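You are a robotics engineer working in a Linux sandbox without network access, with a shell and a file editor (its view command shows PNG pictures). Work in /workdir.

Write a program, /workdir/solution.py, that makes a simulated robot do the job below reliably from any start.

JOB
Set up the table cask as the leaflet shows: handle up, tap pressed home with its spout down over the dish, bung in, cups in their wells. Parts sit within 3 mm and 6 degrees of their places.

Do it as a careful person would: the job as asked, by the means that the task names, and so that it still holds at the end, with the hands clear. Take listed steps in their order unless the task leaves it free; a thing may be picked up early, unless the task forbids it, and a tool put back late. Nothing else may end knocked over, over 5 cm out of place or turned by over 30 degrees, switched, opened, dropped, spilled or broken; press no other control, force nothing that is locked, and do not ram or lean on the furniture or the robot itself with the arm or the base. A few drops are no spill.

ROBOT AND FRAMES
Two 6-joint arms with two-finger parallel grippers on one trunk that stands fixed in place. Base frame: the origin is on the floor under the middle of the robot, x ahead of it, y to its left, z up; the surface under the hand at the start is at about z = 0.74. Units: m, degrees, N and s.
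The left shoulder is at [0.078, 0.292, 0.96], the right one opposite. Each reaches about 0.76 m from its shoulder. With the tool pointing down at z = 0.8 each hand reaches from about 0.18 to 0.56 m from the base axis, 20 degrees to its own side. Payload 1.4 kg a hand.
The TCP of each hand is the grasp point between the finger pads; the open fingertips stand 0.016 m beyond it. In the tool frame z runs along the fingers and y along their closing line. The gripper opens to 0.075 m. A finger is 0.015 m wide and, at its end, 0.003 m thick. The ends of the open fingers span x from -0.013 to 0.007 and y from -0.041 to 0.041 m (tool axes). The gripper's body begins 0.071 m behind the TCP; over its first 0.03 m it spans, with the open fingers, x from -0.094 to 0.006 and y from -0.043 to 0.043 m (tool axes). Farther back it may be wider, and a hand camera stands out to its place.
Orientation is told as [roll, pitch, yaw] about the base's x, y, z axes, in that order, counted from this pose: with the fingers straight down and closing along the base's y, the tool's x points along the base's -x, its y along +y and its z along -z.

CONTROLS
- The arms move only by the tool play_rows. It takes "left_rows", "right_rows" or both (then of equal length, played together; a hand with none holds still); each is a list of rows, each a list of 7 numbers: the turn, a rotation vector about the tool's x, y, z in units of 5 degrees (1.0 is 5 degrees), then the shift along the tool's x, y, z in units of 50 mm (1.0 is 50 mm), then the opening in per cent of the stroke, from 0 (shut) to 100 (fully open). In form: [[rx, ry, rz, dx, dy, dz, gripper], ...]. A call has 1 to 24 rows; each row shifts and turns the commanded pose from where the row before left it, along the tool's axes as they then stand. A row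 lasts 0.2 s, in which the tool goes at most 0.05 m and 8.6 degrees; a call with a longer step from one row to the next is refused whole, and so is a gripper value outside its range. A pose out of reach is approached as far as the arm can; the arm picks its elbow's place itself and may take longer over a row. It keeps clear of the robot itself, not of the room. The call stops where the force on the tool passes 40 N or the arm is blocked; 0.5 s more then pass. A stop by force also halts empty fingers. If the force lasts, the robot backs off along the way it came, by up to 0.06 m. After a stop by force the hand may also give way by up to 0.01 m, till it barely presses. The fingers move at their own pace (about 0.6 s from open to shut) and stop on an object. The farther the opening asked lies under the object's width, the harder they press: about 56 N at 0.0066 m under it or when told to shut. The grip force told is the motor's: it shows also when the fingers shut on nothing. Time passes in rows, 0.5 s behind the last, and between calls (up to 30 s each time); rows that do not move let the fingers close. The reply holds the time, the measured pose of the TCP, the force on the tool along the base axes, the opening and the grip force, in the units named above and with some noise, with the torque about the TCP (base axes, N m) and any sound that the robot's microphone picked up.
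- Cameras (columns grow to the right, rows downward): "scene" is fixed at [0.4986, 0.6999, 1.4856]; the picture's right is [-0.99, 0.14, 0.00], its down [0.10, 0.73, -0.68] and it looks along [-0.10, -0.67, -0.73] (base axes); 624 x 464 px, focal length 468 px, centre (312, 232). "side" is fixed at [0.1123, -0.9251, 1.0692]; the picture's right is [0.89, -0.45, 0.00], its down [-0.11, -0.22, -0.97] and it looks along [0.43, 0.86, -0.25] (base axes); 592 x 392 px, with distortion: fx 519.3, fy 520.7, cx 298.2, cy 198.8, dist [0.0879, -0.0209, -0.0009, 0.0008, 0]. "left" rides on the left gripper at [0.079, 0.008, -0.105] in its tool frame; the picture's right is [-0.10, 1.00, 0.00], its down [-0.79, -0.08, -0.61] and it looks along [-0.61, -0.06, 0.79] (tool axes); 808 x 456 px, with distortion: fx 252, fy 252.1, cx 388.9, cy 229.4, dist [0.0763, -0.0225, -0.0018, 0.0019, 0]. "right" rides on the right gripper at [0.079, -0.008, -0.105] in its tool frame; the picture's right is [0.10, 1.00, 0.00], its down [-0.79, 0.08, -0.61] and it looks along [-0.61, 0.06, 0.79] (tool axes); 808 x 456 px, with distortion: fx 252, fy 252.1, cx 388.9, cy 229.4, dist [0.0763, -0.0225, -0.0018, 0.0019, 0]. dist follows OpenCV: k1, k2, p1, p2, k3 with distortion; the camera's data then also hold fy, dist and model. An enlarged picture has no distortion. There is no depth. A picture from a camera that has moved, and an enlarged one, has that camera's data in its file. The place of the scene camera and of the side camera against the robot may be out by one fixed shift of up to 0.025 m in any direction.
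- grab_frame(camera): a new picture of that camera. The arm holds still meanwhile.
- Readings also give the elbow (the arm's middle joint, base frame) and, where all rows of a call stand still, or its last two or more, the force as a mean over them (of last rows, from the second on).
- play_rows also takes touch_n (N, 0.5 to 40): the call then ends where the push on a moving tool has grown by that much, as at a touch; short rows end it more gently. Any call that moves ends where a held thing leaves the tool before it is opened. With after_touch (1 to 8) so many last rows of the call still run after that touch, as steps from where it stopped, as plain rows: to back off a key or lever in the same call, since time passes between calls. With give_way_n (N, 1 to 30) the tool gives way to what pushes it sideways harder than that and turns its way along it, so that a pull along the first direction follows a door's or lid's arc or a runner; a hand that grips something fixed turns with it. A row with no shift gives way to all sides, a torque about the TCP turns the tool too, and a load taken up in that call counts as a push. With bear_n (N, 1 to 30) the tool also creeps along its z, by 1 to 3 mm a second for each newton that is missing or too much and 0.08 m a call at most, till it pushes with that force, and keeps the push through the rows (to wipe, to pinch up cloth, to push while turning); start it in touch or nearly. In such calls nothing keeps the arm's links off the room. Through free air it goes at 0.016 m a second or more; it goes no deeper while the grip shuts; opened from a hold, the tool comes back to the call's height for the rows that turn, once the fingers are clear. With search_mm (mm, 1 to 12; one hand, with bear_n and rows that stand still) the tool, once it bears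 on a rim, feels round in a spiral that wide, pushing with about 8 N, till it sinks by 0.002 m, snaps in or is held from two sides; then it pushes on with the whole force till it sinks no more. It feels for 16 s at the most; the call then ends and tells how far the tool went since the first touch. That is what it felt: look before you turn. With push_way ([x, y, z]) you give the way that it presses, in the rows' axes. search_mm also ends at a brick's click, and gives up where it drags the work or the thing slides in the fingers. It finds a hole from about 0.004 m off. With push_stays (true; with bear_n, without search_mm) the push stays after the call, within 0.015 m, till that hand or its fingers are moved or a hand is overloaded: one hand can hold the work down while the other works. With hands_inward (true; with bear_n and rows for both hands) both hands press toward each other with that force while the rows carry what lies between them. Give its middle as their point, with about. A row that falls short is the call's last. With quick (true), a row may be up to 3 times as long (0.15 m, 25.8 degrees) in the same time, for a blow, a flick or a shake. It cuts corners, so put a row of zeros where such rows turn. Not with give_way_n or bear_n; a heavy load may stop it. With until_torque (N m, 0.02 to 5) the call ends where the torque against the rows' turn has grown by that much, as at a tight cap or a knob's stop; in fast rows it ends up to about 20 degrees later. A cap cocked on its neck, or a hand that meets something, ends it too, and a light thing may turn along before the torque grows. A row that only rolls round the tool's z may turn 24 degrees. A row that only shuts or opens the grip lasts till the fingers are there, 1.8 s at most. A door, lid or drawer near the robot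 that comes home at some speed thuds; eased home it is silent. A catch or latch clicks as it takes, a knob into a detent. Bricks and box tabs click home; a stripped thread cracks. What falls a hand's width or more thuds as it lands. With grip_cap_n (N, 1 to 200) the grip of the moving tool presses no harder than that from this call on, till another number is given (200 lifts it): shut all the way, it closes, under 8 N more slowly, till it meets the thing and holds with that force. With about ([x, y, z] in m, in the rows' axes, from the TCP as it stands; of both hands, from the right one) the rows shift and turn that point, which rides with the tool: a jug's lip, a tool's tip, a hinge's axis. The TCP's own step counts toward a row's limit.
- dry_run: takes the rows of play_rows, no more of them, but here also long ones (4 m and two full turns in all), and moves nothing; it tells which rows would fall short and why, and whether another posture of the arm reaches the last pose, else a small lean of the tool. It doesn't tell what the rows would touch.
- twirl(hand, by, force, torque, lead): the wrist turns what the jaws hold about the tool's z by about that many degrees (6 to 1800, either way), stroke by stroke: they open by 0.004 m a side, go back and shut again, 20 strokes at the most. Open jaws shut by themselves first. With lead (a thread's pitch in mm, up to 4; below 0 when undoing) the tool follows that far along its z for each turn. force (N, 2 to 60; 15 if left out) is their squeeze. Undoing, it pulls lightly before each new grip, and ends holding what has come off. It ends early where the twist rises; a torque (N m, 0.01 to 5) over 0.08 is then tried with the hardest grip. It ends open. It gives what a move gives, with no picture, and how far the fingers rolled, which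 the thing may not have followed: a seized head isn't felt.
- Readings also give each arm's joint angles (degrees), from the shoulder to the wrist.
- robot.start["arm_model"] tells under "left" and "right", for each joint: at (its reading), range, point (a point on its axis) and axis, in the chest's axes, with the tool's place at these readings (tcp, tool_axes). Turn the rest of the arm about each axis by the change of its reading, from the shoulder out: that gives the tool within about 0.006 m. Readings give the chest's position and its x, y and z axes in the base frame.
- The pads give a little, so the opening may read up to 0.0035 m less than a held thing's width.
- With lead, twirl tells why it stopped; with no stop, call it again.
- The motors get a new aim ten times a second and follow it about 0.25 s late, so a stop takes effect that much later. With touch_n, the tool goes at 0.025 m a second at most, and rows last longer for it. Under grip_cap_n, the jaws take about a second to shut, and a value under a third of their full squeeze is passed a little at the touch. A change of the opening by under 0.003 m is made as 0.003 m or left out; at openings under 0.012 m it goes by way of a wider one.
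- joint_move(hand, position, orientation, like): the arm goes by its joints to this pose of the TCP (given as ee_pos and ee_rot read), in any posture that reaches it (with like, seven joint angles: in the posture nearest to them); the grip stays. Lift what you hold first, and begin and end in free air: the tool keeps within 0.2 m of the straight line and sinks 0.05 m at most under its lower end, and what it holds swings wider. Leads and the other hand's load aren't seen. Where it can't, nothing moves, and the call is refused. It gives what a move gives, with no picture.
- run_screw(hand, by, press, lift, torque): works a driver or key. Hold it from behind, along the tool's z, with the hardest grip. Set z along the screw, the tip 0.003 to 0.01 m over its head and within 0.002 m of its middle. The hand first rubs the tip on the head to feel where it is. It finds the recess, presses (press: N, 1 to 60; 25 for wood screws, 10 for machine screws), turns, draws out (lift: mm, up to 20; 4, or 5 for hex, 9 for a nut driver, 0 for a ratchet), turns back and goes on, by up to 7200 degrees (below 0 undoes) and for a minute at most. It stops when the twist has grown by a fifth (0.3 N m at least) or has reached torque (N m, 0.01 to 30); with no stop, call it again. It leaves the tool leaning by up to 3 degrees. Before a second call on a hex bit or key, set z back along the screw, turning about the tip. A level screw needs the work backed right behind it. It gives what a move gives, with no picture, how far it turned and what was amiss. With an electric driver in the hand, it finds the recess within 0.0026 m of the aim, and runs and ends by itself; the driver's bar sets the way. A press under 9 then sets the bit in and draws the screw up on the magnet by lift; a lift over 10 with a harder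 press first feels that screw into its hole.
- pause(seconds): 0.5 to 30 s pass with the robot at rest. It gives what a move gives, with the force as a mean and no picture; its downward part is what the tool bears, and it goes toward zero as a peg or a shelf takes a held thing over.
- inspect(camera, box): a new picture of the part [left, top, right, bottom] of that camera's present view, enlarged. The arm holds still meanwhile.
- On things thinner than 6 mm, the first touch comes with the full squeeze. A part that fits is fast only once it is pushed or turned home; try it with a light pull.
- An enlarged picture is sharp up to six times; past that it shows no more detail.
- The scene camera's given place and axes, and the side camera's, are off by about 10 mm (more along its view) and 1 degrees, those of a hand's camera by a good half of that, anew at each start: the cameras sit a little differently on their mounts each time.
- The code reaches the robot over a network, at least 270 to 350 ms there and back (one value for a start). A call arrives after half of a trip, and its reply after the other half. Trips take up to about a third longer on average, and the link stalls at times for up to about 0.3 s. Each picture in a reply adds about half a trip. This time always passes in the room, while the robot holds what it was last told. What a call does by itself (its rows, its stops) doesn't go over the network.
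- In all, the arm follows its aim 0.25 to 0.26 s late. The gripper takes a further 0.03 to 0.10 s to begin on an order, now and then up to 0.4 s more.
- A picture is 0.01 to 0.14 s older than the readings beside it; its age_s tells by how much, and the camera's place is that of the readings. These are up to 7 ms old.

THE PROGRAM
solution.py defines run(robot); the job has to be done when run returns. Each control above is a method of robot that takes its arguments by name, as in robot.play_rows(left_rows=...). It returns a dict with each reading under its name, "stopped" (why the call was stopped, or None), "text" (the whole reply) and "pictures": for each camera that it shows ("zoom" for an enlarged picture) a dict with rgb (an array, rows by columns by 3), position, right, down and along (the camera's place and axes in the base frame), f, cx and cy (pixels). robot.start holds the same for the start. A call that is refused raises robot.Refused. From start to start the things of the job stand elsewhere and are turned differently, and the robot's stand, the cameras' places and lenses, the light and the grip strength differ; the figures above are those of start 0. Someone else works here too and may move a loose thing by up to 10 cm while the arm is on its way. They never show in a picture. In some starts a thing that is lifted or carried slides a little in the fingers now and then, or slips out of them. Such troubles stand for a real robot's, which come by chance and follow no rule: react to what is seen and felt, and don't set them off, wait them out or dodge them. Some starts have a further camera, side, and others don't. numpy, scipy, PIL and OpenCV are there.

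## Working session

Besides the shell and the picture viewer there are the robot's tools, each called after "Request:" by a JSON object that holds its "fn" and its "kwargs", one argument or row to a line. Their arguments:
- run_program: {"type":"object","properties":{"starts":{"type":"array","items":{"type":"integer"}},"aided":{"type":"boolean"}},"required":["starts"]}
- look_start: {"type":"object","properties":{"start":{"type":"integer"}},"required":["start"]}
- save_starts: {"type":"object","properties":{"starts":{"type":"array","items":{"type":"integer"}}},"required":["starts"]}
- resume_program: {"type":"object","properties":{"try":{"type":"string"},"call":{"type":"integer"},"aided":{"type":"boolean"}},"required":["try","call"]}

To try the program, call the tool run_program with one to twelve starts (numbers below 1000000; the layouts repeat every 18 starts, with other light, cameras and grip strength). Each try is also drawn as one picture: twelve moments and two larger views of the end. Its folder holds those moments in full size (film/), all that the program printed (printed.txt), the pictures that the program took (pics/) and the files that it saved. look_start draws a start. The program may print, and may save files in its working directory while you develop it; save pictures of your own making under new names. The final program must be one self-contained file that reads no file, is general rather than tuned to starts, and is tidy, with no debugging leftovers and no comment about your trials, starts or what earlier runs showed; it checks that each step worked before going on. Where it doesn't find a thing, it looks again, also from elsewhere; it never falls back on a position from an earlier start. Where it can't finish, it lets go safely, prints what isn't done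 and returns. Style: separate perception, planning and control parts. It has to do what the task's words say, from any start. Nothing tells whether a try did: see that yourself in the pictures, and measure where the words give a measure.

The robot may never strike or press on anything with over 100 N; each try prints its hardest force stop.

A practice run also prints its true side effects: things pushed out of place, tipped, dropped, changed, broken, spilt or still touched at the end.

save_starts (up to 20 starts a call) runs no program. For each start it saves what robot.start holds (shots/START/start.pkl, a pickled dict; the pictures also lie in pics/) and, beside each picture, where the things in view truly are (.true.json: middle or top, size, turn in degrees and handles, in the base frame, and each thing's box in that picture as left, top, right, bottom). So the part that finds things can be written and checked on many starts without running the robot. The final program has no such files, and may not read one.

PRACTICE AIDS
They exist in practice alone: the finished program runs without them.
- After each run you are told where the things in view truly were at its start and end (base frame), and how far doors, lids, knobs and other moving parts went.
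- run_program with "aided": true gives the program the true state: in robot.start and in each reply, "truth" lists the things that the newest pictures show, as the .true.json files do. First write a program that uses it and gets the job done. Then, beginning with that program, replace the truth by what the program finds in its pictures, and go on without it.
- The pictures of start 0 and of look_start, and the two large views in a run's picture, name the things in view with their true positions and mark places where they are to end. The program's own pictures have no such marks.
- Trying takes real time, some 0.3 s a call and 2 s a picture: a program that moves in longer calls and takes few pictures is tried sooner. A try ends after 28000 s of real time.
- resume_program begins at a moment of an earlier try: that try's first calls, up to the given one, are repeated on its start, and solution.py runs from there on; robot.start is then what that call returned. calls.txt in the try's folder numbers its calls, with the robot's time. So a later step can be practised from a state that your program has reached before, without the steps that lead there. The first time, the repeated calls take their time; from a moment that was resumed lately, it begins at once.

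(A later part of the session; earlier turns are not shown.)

View /tmp/a.png

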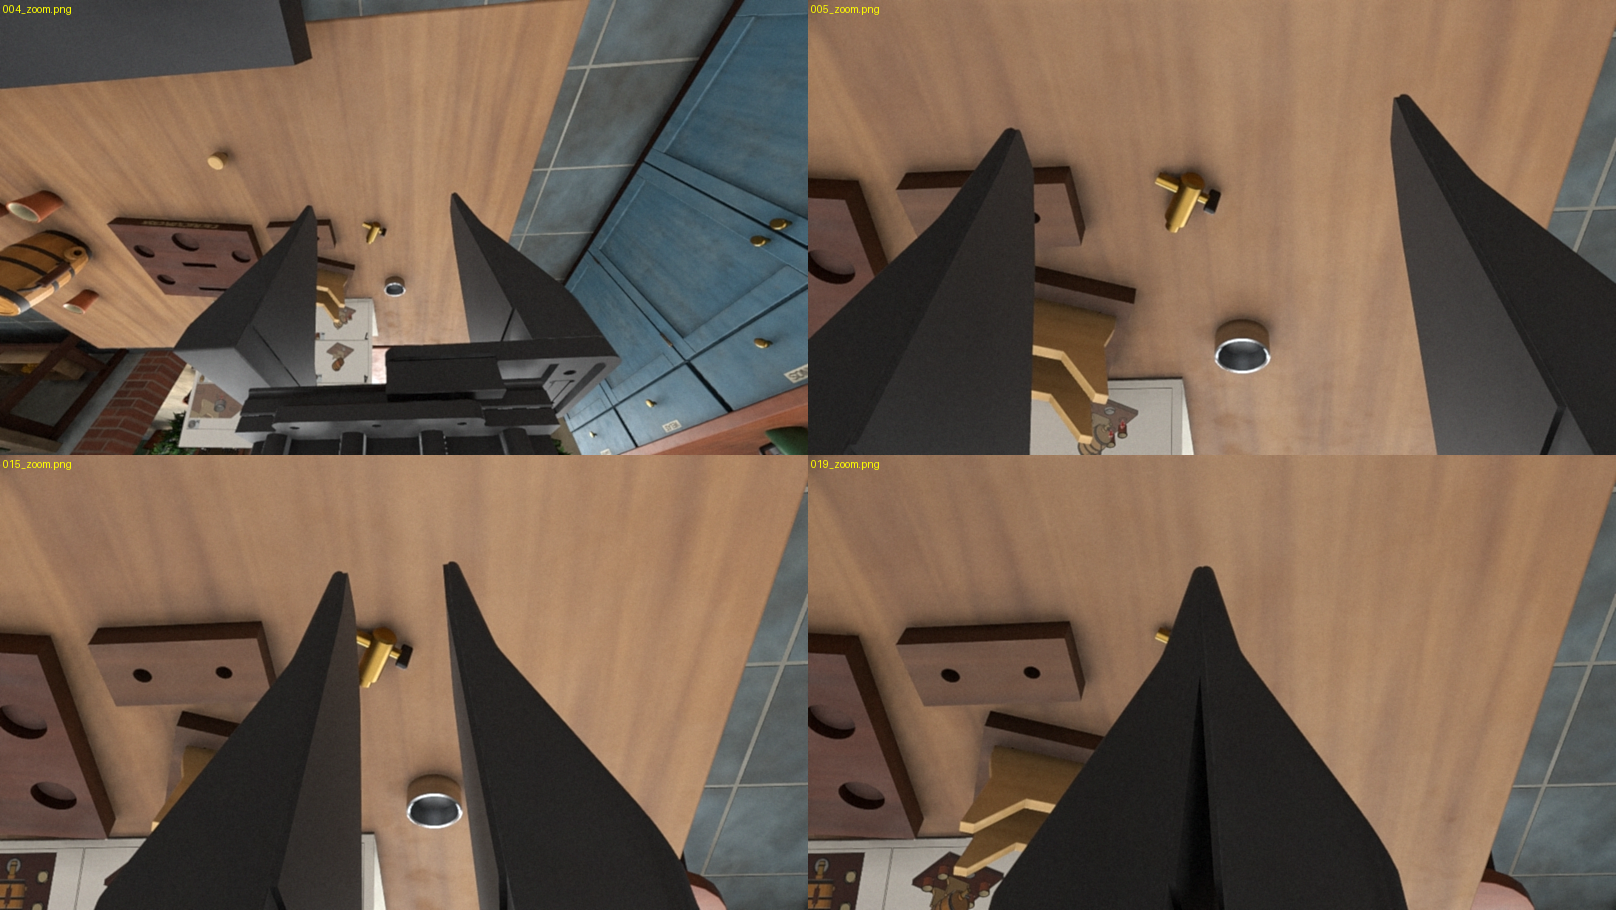

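View /tmp/b.png

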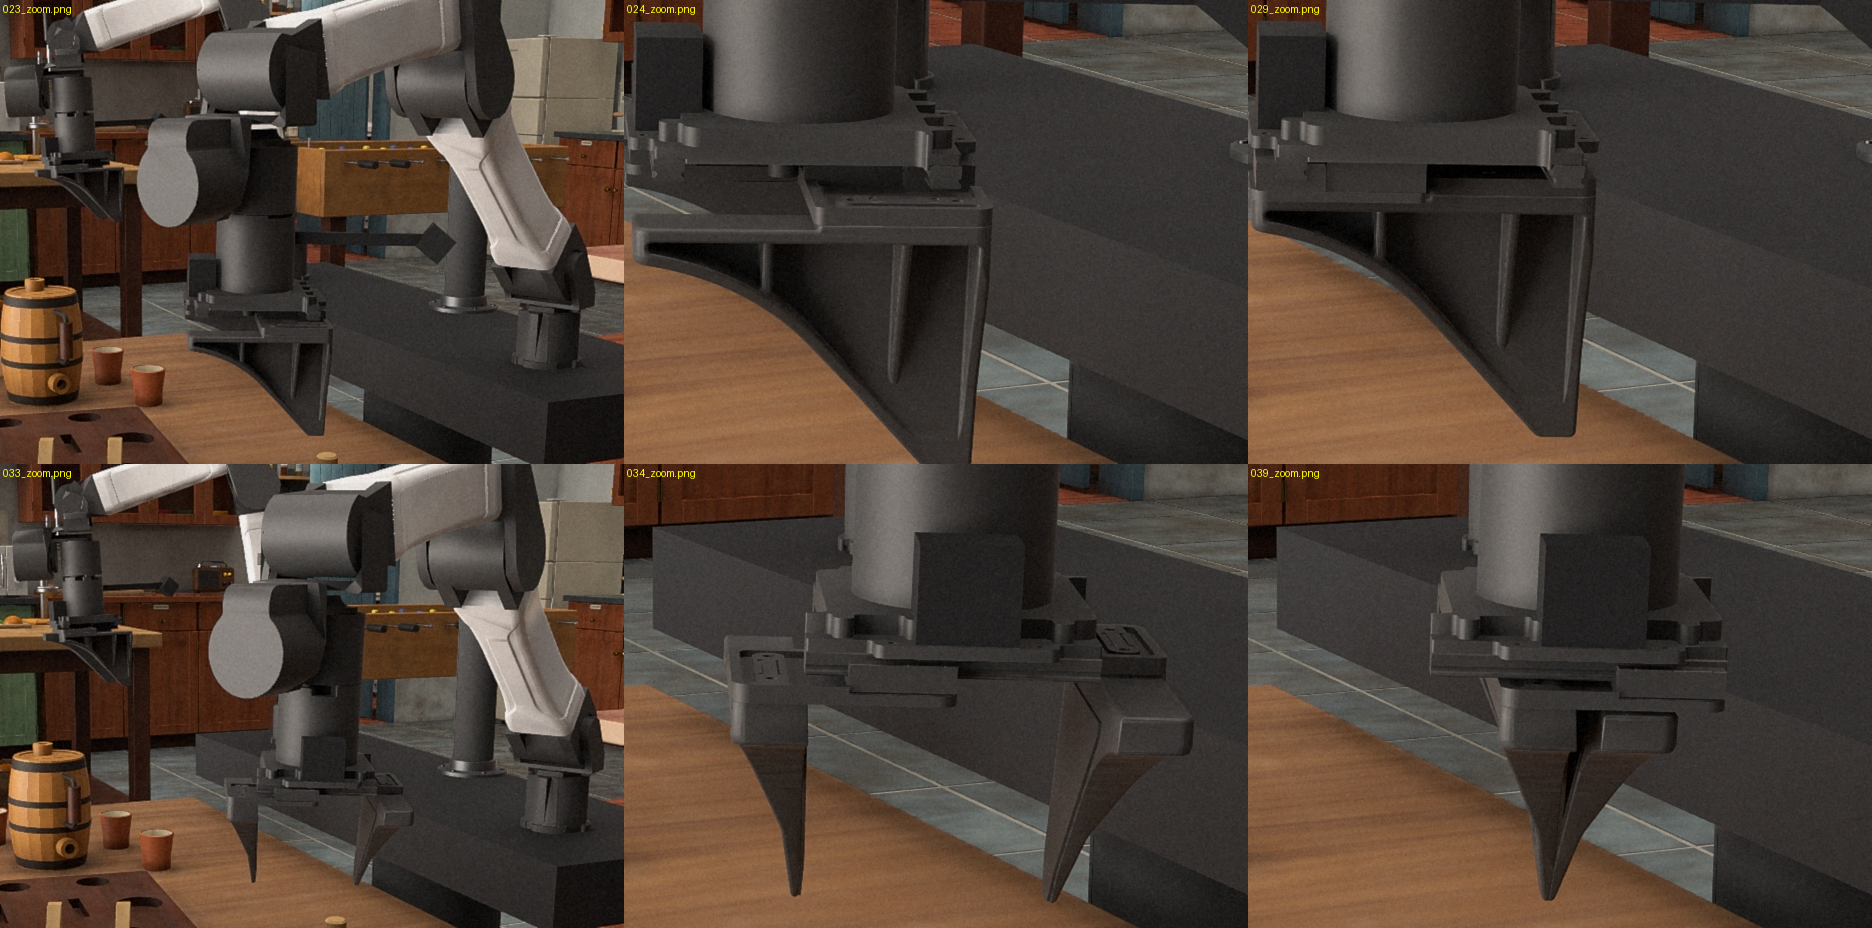

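```bash
cd /workdir && ls -la . src dev runs && wc -l src/* dev/*.py
```

```text
.:
total 48
drwxr-xr-x  8 agent agent 4096 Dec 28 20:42 .
drwxr-xr-x 22 root  root  4096 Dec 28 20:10 ..
drwxr-xr-x  2 agent agent 4096 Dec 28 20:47 dev
-rw-r--r--  1 agent agent  670 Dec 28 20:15 mont.py
drwxr-xr-x  2 agent agent 4096 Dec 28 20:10 pics
drwxr-xr-x 11 agent agent 4096 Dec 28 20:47 runs
drwxr-xr-x 20 agent agent 4096 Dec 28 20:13 shots
-rw-r--r--  1 agent agent 4662 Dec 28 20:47 solution.py
drwxr-xr-x  2 agent agent 4096 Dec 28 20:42 src
drwxr-xr-x  3 agent agent 4096 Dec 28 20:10 start0

dev:
total 44
drwxr-xr-x 2 agent agent 4096 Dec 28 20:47 .
drwxr-xr-x 8 agent agent 4096 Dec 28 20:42 ..
-rw-r--r-- 1 agent agent 4067 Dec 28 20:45 bundle.py
-rw-r--r-- 1 agent agent 4007 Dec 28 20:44 calib.py
-rw-r--r-- 1 agent agent  902 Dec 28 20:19 e1.py
-rw-r--r-- 1 agent agent 1051 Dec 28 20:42 e2.py
-rw-r--r-- 1 agent agent 1320 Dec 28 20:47 e3.py
-rw-r--r-- 1 agent agent 3342 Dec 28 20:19 kin0.py
-rw-r--r-- 1 agent agent  374 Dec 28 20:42 load.py
-rw-r--r-- 1 agent agent 2371 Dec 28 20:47 par.json
-rw-r--r-- 1 agent agent 3249 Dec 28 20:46 shapes_p.py

runs:
total 44
drwxr-xr-x 11 agent agent 4096 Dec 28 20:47 .
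drwxr-xr-x  8 agent agent 4096 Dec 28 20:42 ..
drwxr-xr-x  4 agent agent 4096 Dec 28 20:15 002_start5
drwxr-xr-x  4 agent agent 4096 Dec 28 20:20 003_start5
drwxr-xr-x  4 agent agent 4096 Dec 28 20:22 004_start0
drwxr-xr-x  4 agent agent 4096 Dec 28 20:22 004_start12
drwxr-xr-x  4 agent agent 4096 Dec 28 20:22 004_start4
drwxr-xr-x  4 agent agent 4096 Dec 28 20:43 005_start10
drwxr-xr-x  4 agent agent 4096 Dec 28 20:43 005_start13
drwxr-xr-x  4 agent agent 4096 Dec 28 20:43 005_start3
drwxr-xr-x  4 agent agent 4096 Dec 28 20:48 006_start12

src:
total 32
drwxr-xr-x 2 agent agent  4096 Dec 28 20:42 .
drwxr-xr-x 8 agent agent  4096 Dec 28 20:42 ..
-rw-r--r-- 1 agent agent  1910 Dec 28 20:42 00_head.py
-rw-r--r-- 1 agent agent  4390 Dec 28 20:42 05_mesh.py
-rw-r--r-- 1 agent agent 12089 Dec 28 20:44 30_edges.py
   83 src/00_head.py
   97 src/05_mesh.py
  253 src/30_edges.py
   62 dev/bundle.py
   67 dev/calib.py
   19 dev/e1.py
   22 dev/e2.py
   22 dev/e3.py
   76 dev/kin0.py
    8 dev/load.py
   48 dev/shapes_p.py
  757 total
```

```bash
cd /workdir && cat src/00_head.py src/05_mesh.py src/30_edges.py
```

```text
"""Set up the table cask as its leaflet shows: saddles, dish, cask, tap, bung, cups.

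Parts of this file: geometry, the robot's model, perception, planning, control, the job.
Poses are 4 x 4 matrices; lengths are in metres and angles in radians.
"""
import itertools

import cv2
import numpy as np
from scipy.spatial.transform import Rotation

DEG = np.pi / 180
MM = 0.001
TABLE_Z = 0.74
X, Y, Z = np.eye(3)


# ======================================================================================
# Geometry
# ======================================================================================

def unit(v):
    v = np.asarray(v, float)
    return v / np.maximum(np.linalg.norm(v, axis=-1, keepdims=True), 1e-12)


def norm(v):
    return np.linalg.norm(v, axis=-1)


def turn(vector):
    """Rotation matrix of a rotation vector, or a stack of them."""
    return Rotation.from_rotvec(vector).as_matrix()


def turn_vector(R):
    return Rotation.from_matrix(R).as_rotvec()


def pose(R=None, p=None):
    T = np.eye(4)
    if R is not None:
        T[:3, :3] = R
    if p is not None:
        T[:3, 3] = p
    return T


def shift(*p):
    return pose(p=p[0] if len(p) == 1 else p)


def spin(axis, angle):
    return pose(turn(np.asarray(axis) * angle))


def inverse(T):
    out = np.zeros_like(T)
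    out[..., :3, :3] = np.swapaxes(T[..., :3, :3], -1, -2)
    out[..., :3, 3] = -np.einsum('...ij,...j->...i', out[..., :3, :3], T[..., :3, 3])
    out[..., 3, 3] = 1
    return out


def apply(T, points):
    return np.asarray(points) @ T[:3, :3].T + T[:3, 3]


def twist_pose(twist):
    """Pose of a small motion [shift, turn]."""
    return pose(turn(twist[3:]), twist[:3])


def pose_twist(T):
    return np.r_[T[:3, 3], turn_vector(T[:3, :3])]


def yaw_of(T):
    return np.arctan2(T[1, 0], T[0, 0])


def angle_between(a, b):
    return np.arccos(np.clip(np.sum(unit(a) * unit(b), -1), -1, 1))


class Mesh:
    """A surface as triangles, which hide things, and lines, which may show as edges.

    Each line has the normals of its two faces. A crease shows whenever one of them faces the
    camera, any other line only where it is on the outline.
    """

    def __init__(self, triangles, ends, normals, crease):
        self.triangles = np.asarray(triangles, float).reshape(-1, 3, 3)
        self.ends = np.asarray(ends, float).reshape(-1, 2, 3)
        self.normals = np.asarray(normals, float).reshape(-1, 2, 3)
        self.crease = np.asarray(crease, bool).ravel()

    def __add__(self, other):
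        return Mesh(*(np.concatenate([a, b]) for a, b in zip(self.arrays(), other.arrays())))

    def arrays(self):
        return self.triangles, self.ends, self.normals, self.crease

    def moved(self, T):
        return Mesh(apply(T, self.triangles), apply(T, self.ends),
                    self.normals @ T[:3, :3].T, self.crease)

    def blank(self):
        """The same surface without lines."""
        return Mesh(self.triangles, [], [], [])


def lathe(profile, sides=32, creases=(), round_=True):
    """Solid turned about z. The profile (radius, height) runs from the bottom to the top."""
    r, z = np.array(profile, float).T * MM
    if round_:
        r = r / (1 - (np.pi / sides) ** 2 / 3)
    a = np.arange(sides) * 2 * np.pi / sides
    mid = a + np.pi / sides
    ring = np.stack([np.outer(r, np.cos(a)), np.outer(r, np.sin(a)), np.outer(z, np.ones(sides))], -1)
    after = np.roll(ring, -1, 1)
    dr, dz = np.diff(r), np.diff(z)
    face = unit(np.stack([np.outer(dz, np.cos(mid)), np.outer(dz, np.sin(mid)),
                          np.outer(-dr * np.cos(np.pi / sides), np.ones(sides))], -1))
    triangles = [np.stack([ring[:-1], after[:-1], after[1:]], 2)[r[:-1] > 0],
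                 np.stack([ring[:-1], after[1:], ring[1:]], 2)[r[1:] > 0]]
    ends = [np.stack([ring[1:-1], after[1:-1]], 2), np.stack([ring[:-1], ring[1:]], 2)]
    normals = [np.stack([face[:-1], face[1:]], 2), np.stack([face, np.roll(face, 1, 1)], 2)]
    crease = np.repeat(np.isin(np.arange(1, len(r) - 1), creases), sides)
    return Mesh(np.concatenate(triangles), np.concatenate(ends), np.concatenate(normals),
                np.r_[crease, np.zeros(face[..., 0].size)])


def rod(start, end, radius, sides=20, creases=(1, 2)):
    """Cylinder between two points; all in millimetres."""
    way = np.subtract(end, start)
    R = Rotation.align_vectors([unit(way)], [Z])[0].as_matrix()
    body = lathe([(0, 0), (radius, 0), (radius, norm(way)), (0, norm(way))], sides, creases)
    return body.moved(pose(R, np.array(start) * MM))


def plate(outline, front, back, hub=None):
    """Plate with an anticlockwise outline (x, z) from y = front to y = back, in millimetres.

    The whole outline has to be in sight of the point hub.
    """
    xz = np.array(outline, float) * MM
    hub = xz.mean(0) if hub is None else np.array(hub) * MM
    a, b = (np.c_[xz[:, 0], np.full(len(xz), y * MM), xz[:, 1]] for y in (front, back))
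    a2, b2 = np.roll(a, -1, 0), np.roll(b, -1, 0)
    hub_a, hub_b = (np.tile([hub[0], y * MM, hub[1]], (len(xz), 1)) for y in (front, back))
    side = unit(np.cross(Y, a2 - a))
    flat = np.tile(Y, (len(xz), 1))
    triangles = [(hub_a, a, a2), (hub_b, b2, b), (a, b, b2), (a, b2, a2)]
    ends = [(a, a2), (b, b2), (a, b)]
    normals = [(side, -flat), (side, flat), (side, np.roll(side, 1, 0))]
    crease = np.r_[np.ones(2 * len(xz)), angle_between(*normals[2]) > 25 * DEG]
    return Mesh(*(np.concatenate([np.stack(x, 1) for x in group])
                  for group in (triangles, ends, normals)), crease)


def box(low, high):
    (x0, y0, z0), (x1, y1, z1) = low, high
    return plate([(x0, z0), (x1, z0), (x1, z1), (x0, z1)], y0, y1)


def mark(outline, height):
    """Closed line (x, y) on a level face, such as the rim of a well; in millimetres."""
    a = np.c_[np.array(outline, float), np.full(len(outline), height)] * MM
    return Mesh([], np.stack([a, np.roll(a, -1, 0)], 1), np.tile(Z, (len(a), 2, 1)), np.ones(len(a)))


def circle(x, y, radius, sides=32):
    a = np.arange(sides) * 2 * np.pi / sides
    return np.c_[np.cos(a), np.sin(a)] * radius / (1 - (np.pi / sides) ** 2 / 3) + [x, y]


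def rectangle(x, y, length, width):
    return np.array([(-1, -1), (1, -1), (1, 1), (-1, 1)]) * [length / 2, width / 2] + [x, y]


# ======================================================================================
# Perception: fitting a mesh to the edges in one picture
# ======================================================================================

EDGE_NOISE = 0.12
EDGE_CLEAR = 0.25
EDGE_WAYS = 8


class Picture:
    """An undistorted picture with its lens data; points are in the camera's frame."""

    def __init__(self, data):
        self.rgb = data['rgb']
        self.f = float(data['f'])
        self.centre = np.array([data['cx'], data['cy']]) - 0.5
        self.size = np.array(self.rgb.shape[1::-1])
        self.told = pose(np.c_[data['right'], data['down'], data['along']], data['position'])
        self.levels = {}
        self.gaps = None

    def project(self, points):
        return points[..., :2] / np.maximum(points[..., 2:], 1e-4) * self.f + self.centre

    def ray(self, pixels):
        xy = (np.asarray(pixels, float) - self.centre) / self.f
        return np.concatenate([xy, np.ones_like(xy[..., :1])], -1)

    def holds(self, pixels, margin=0):
        return np.all((pixels >= margin) & (pixels <= self.size - 1 - margin), -1)

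    def smooth(self, sigma):
        """Blurred picture on a scale that gives edges in the shade their due weight."""
        if sigma not in self.levels:
            blurred = cv2.GaussianBlur(self.rgb.astype(np.float32), (0, 0), sigma)
            self.levels[sigma] = 2 * np.sqrt(blurred + 12)
        return self.levels[sigma]

    def edge_gaps(self):
        """Distance of each pixel from a faint and from a clear edge, for each edge direction."""
        if self.gaps is None:
            image = self.smooth(1.2)
            gx, gy = (cv2.Sobel(image, cv2.CV_32F, k, 1 - k, scale=1 / 8) for k in (1, 0))
            xx, yy, xy = (gx * gx).sum(-1), (gy * gy).sum(-1), (gx * gy).sum(-1)
            way = 0.5 * np.arctan2(2 * xy, xx - yy)
            strength = np.sqrt(np.hypot(xx - yy, 2 * xy))
            dx, dy = ((strength * trig(way) * 1000).astype(np.int16) for trig in (np.cos, np.sin))
            thin = cv2.Canny(dx, dy, 150, 300, L2gradient=True) > 0
            self.gaps = np.empty((EDGE_WAYS, *thin.shape, 2), np.float32)
            for k in range(EDGE_WAYS):
                fits = thin & (np.cos(2 * (way - k * np.pi / EDGE_WAYS)) > np.cos(2 * 22 * DEG))
                for level, edges in enumerate((fits, fits & (strength > 0.6))):
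                    self.gaps[k, ..., level] = cv2.distanceTransform(
                        (~edges).astype(np.uint8), cv2.DIST_L2, 3)
        return self.gaps


def lookup(image, pixels):
    flat = np.asarray(pixels, np.float32).reshape(len(pixels), -1, 2)
    values = cv2.remap(image, flat, None, cv2.INTER_LINEAR, borderMode=cv2.BORDER_REPLICATE)
    return values.reshape(pixels.shape[:-1] + image.shape[2:])


class Screen:
    """What stands before a camera: triangles and balls, in the camera's frame."""

    def __init__(self, triangles=(), balls=()):
        triangles = np.reshape(triangles, (-1, 3, 3))
        a, b, c = triangles[:, 0], triangles[:, 1], triangles[:, 2]
        cones = np.stack([np.cross(b, c), np.cross(c, a), np.cross(a, b)], 1)
        volume = np.sum(cones[:, 0] * a, -1)
        facing = volume < -1e-14
        self.cones = (cones[facing] / volume[facing, None, None]).astype(np.float32)
        self.balls = np.reshape(balls, (-1, 4))

    def hides(self, points):
        hidden = np.zeros(len(points), bool)
        if not len(points):
            return hidden
        distance = norm(points)
        if len(self.cones):
            near = (points * (1 - 0.7 * MM / distance)[:, None]).astype(np.float32)
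            a, b, c = (self.cones[:, k] @ near.T for k in range(3))
            hidden |= np.any((np.minimum(np.minimum(a, b), c) > 0) & (a + b + c > 1), 0)
        if len(self.balls):
            along = self.balls[:, :3] @ (points / distance[:, None]).T
            aside = np.sum(self.balls[:, :3] ** 2, -1)[:, None] - along ** 2
            hidden |= np.any((aside < self.balls[:, 3:] ** 2) & (along > 0) & (along < distance), 0)
        return hidden


class Outline:
    """Evenly spread points on those edges of a mesh that a camera sees.

    T is the mesh's pose in the camera's frame. slope tells how each point's pixel moves with a
    small motion [shift, turn] of the mesh in its own frame.
    """

    def __init__(self, mesh, T, picture, screen=None, count=260):
        ends = apply(T, mesh.ends)
        facing = np.einsum('eij,ej->ei', mesh.normals @ T[:3, :3].T, ends.mean(1)) < 0
        shows = np.where(mesh.crease, facing.any(1), facing[:, 0] != facing[:, 1])
        lines = np.flatnonzero(shows & (ends[..., 2].min(1) > 0.02))
        pixels = picture.project(ends[lines])
        way = pixels[:, 1] - pixels[:, 0]
        total = np.r_[0, np.cumsum(norm(way))]
        own = Screen(apply(T, mesh.triangles))
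        spacing = max(total[-1] / count, 1.5)
        for again in (True, False):
            at = np.arange(spacing / 2, total[-1], spacing)
            k = np.searchsorted(total, at) - 1
            part = (at - total[k]) / (total[k + 1] - total[k])
            points = ends[lines[k], 0] + (ends[lines[k], 1] - ends[lines[k], 0]) * part[:, None]
            keep = ~own.hides(points)
            unhidden = max(keep.sum(), 1)
            keep &= picture.holds(picture.project(points), 3)
            if screen is not None:
                keep[keep] = ~screen.hides(points[keep])
            if not again or keep.sum() > count / 2 or spacing < 2:
                break
            spacing = max(1.5, spacing * max(keep.sum() / count, 0.2))
        self.share = keep.sum() / unhidden
        self.length = keep.sum() * spacing
        self.line, self.part = lines[k[keep]], part[keep]
        self.rim = facing[self.line, 0] != facing[self.line, 1]
        self.points = points[keep]
        self.local = apply(inverse(T), self.points)
        self.pixels = picture.project(self.points)
        self.along = unit(way[k[keep]])
        self.across = self.along[:, ::-1] * [1, -1]
        depth = self.points[:, 2, None, None]
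        lens = np.concatenate([np.broadcast_to(np.eye(2), (len(depth), 2, 2)),
                               -self.points[:, :2, None] / depth], 2) * picture.f / depth
        moved = lens @ T[:3, :3]
        self.slope = np.concatenate([moved, np.cross(self.local[:, None], moved)], 2)
        self.slope_across = np.einsum('ni,nij->nj', self.across, self.slope)

    def __len__(self):
        return len(self.points)


def edge_peaks(picture, outline, reach, keep=4):
    """Offsets and strengths of the clearest edges across each outline point."""
    steps = np.arange(-reach - 2, reach + 3)
    grid = (outline.pixels[:, None, None] + steps[:, None, None] * outline.across[:, None, None]
            + np.array([-2, 0, 2])[:, None] * outline.along[:, None, None])
    values = lookup(picture.smooth(0.9), grid)
    profile = values.mean(2)
    across = norm(profile[:, 2:] - profile[:, :-2]) / 2
    along = norm(values[:, 1:-1, 2] - values[:, 1:-1, 0]) / 4
    left, mid, right = across[:, :-2], across[:, 1:-1], across[:, 2:]
    peak = (mid >= left) & (mid > right) & (mid > 1.5 * along[:, 1:-1])
    offset = steps[2:-2] + 0.5 * (right - left) / np.maximum(2 * mid - left - right, 1e-6)
    strength = np.where(peak, np.clip(mid - EDGE_NOISE, 0, None), 0)
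    strength = strength / (strength + EDGE_CLEAR)
    best = np.argsort(-strength * np.exp(-0.5 * (steps[2:-2] / (reach + 1)) ** 2), 1)[:, :keep]
    return (np.where(np.take_along_axis(peak, best, 1), np.take_along_axis(offset, best, 1), 0),
            np.take_along_axis(strength, best, 1))


def root_of(cov):
    values, vectors = np.linalg.eigh(cov)
    return vectors * np.sqrt(np.clip(values, 0, None))


def rough_motions(picture, outline, cov, rng):
    """The few motions, likely under cov, that best lay the outline on the picture's edges."""
    root = root_of(cov)
    pick = np.unique(np.linspace(0, len(outline) - 1, 90).astype(int))
    slope = outline.slope[pick] @ root
    sway, axes = np.linalg.eigh(np.einsum('nki,nkj->ij', slope, slope) / len(pick))
    sway = np.sqrt(np.clip(sway, 1e-9, None))
    if sway[-1] < 1.2:
        return [np.zeros(6)]
    slope = (slope @ axes).reshape(-1, 6).T.astype(np.float32)
    across = outline.across[pick]
    way = np.round(np.arctan2(across[:, 1], across[:, 0]) * EDGE_WAYS / np.pi).astype(int) % EDGE_WAYS
    gaps = picture.edge_gaps()

    def scores(draws, slack):
        pixels = outline.pixels[pick] + (draws.astype(np.float32) @ slope).reshape(len(draws), -1, 2)
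        inside = picture.holds(pixels)
        u, v = np.moveaxis(np.round(pixels * inside[..., None]).astype(int), -1, 0)
        near = np.clip(1 - gaps[way, v, u] / slack, 0, 1).mean(-1)
        return np.where(inside, near, 0.15).mean(1) - 0.004 * np.sum(draws ** 2, 1)

    slack = max(3.0, min(0.5 * sway[-1], 0.12 * norm(outline.pixels.std(0))), 0.12 * sway[-1])
    draws = rng.normal(size=(5000, 6)) * np.where(sway > slack / 3, 1.4, 0)
    draws[0] = 0
    while True:
        order = np.argsort(-scores(draws, slack))[:600]
        seeds = []
        for draw in draws[order]:
            if not seeds or norm((np.array(seeds) - draw) * sway).min() > slack:
                seeds.append(draw)
                if len(seeds) == 16:
                    break
        if slack <= 3:
            return [root @ axes @ seed for seed in seeds[:3]]
        spread = np.minimum(0.5 * slack / sway, 0.6)
        draws = np.concatenate([seeds, np.repeat(seeds, 120, 0)
                                + rng.normal(size=(120 * len(seeds), 6)) * spread])
        slack = max(3.0, slack * 0.6)


class Fit:
    """A mesh's pose in a camera's frame, drawn from a guess on to the picture's edges.

    match is the share of the outline that lies on edges. weight and pull are what the edges alone
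    say about a further small motion d: weight @ d = pull.
    """

    def __init__(self, mesh, picture, guess, cov, screen, motion):
        self.T = guess @ twist_pose(motion)
        self.match = self.merit = 0
        stiffness = np.linalg.inv(cov + np.diag([1e-10] * 3 + [1e-8] * 3))
        for reach, widths in ((8, (4, 3, 2, 1.5)), (5, (2, 1.5, 1)), (3, (1.2, 1))):
            self.outline = outline = Outline(mesh, self.T, picture, screen)
            if len(outline) < 12:
                return
            offset, strength = edge_peaks(picture, outline, reach)
            J = outline.slope_across
            noise = np.hypot(0.45, 0.1 * MM * picture.f / np.median(outline.points[:, 2]))
            trust = min(1, min(40, outline.length / 12) / len(outline)) / noise ** 2
            away = pose_twist(inverse(guess) @ self.T)
            step = np.zeros(6)
            for width in widths:
                miss = offset - (J @ step)[:, None]
                odds = strength * np.exp(-0.5 * (miss / (width * max(1, noise))) ** 2)
                k = np.arange(len(J)), odds.argmax(1)
                w = odds[k] / (odds[k] + 0.2) * trust
                self.weight = (J.T * w) @ J
                self.pull = (J.T * w) @ offset[k]
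                step = np.linalg.solve(self.weight + stiffness, self.pull - stiffness @ away)
            self.T = self.T @ twist_pose(step)
            self.pull = self.pull - self.weight @ step
        self.support = odds[k]
        self.miss = offset[k] - J @ step
        self.match = float(np.mean(odds[k] > 0.15))
        self.surprise = float((away + step) @ stiffness @ (away + step))
        self.merit = float(odds[k].mean()) - 0.004 * self.surprise


def fit_mesh(mesh, picture, guess, cov, screen, rng):
    """The best Fit near the guess, or None where too little of the mesh is in sight."""
    outline = Outline(mesh, guess, picture, screen)
    if len(outline) < 12:
        return None
    fits = [Fit(mesh, picture, guess, cov, screen, motion)
            for motion in rough_motions(picture, outline, cov, rng)]
    return max((fit for fit in fits if fit.match), key=lambda fit: fit.merit, default=None)
```

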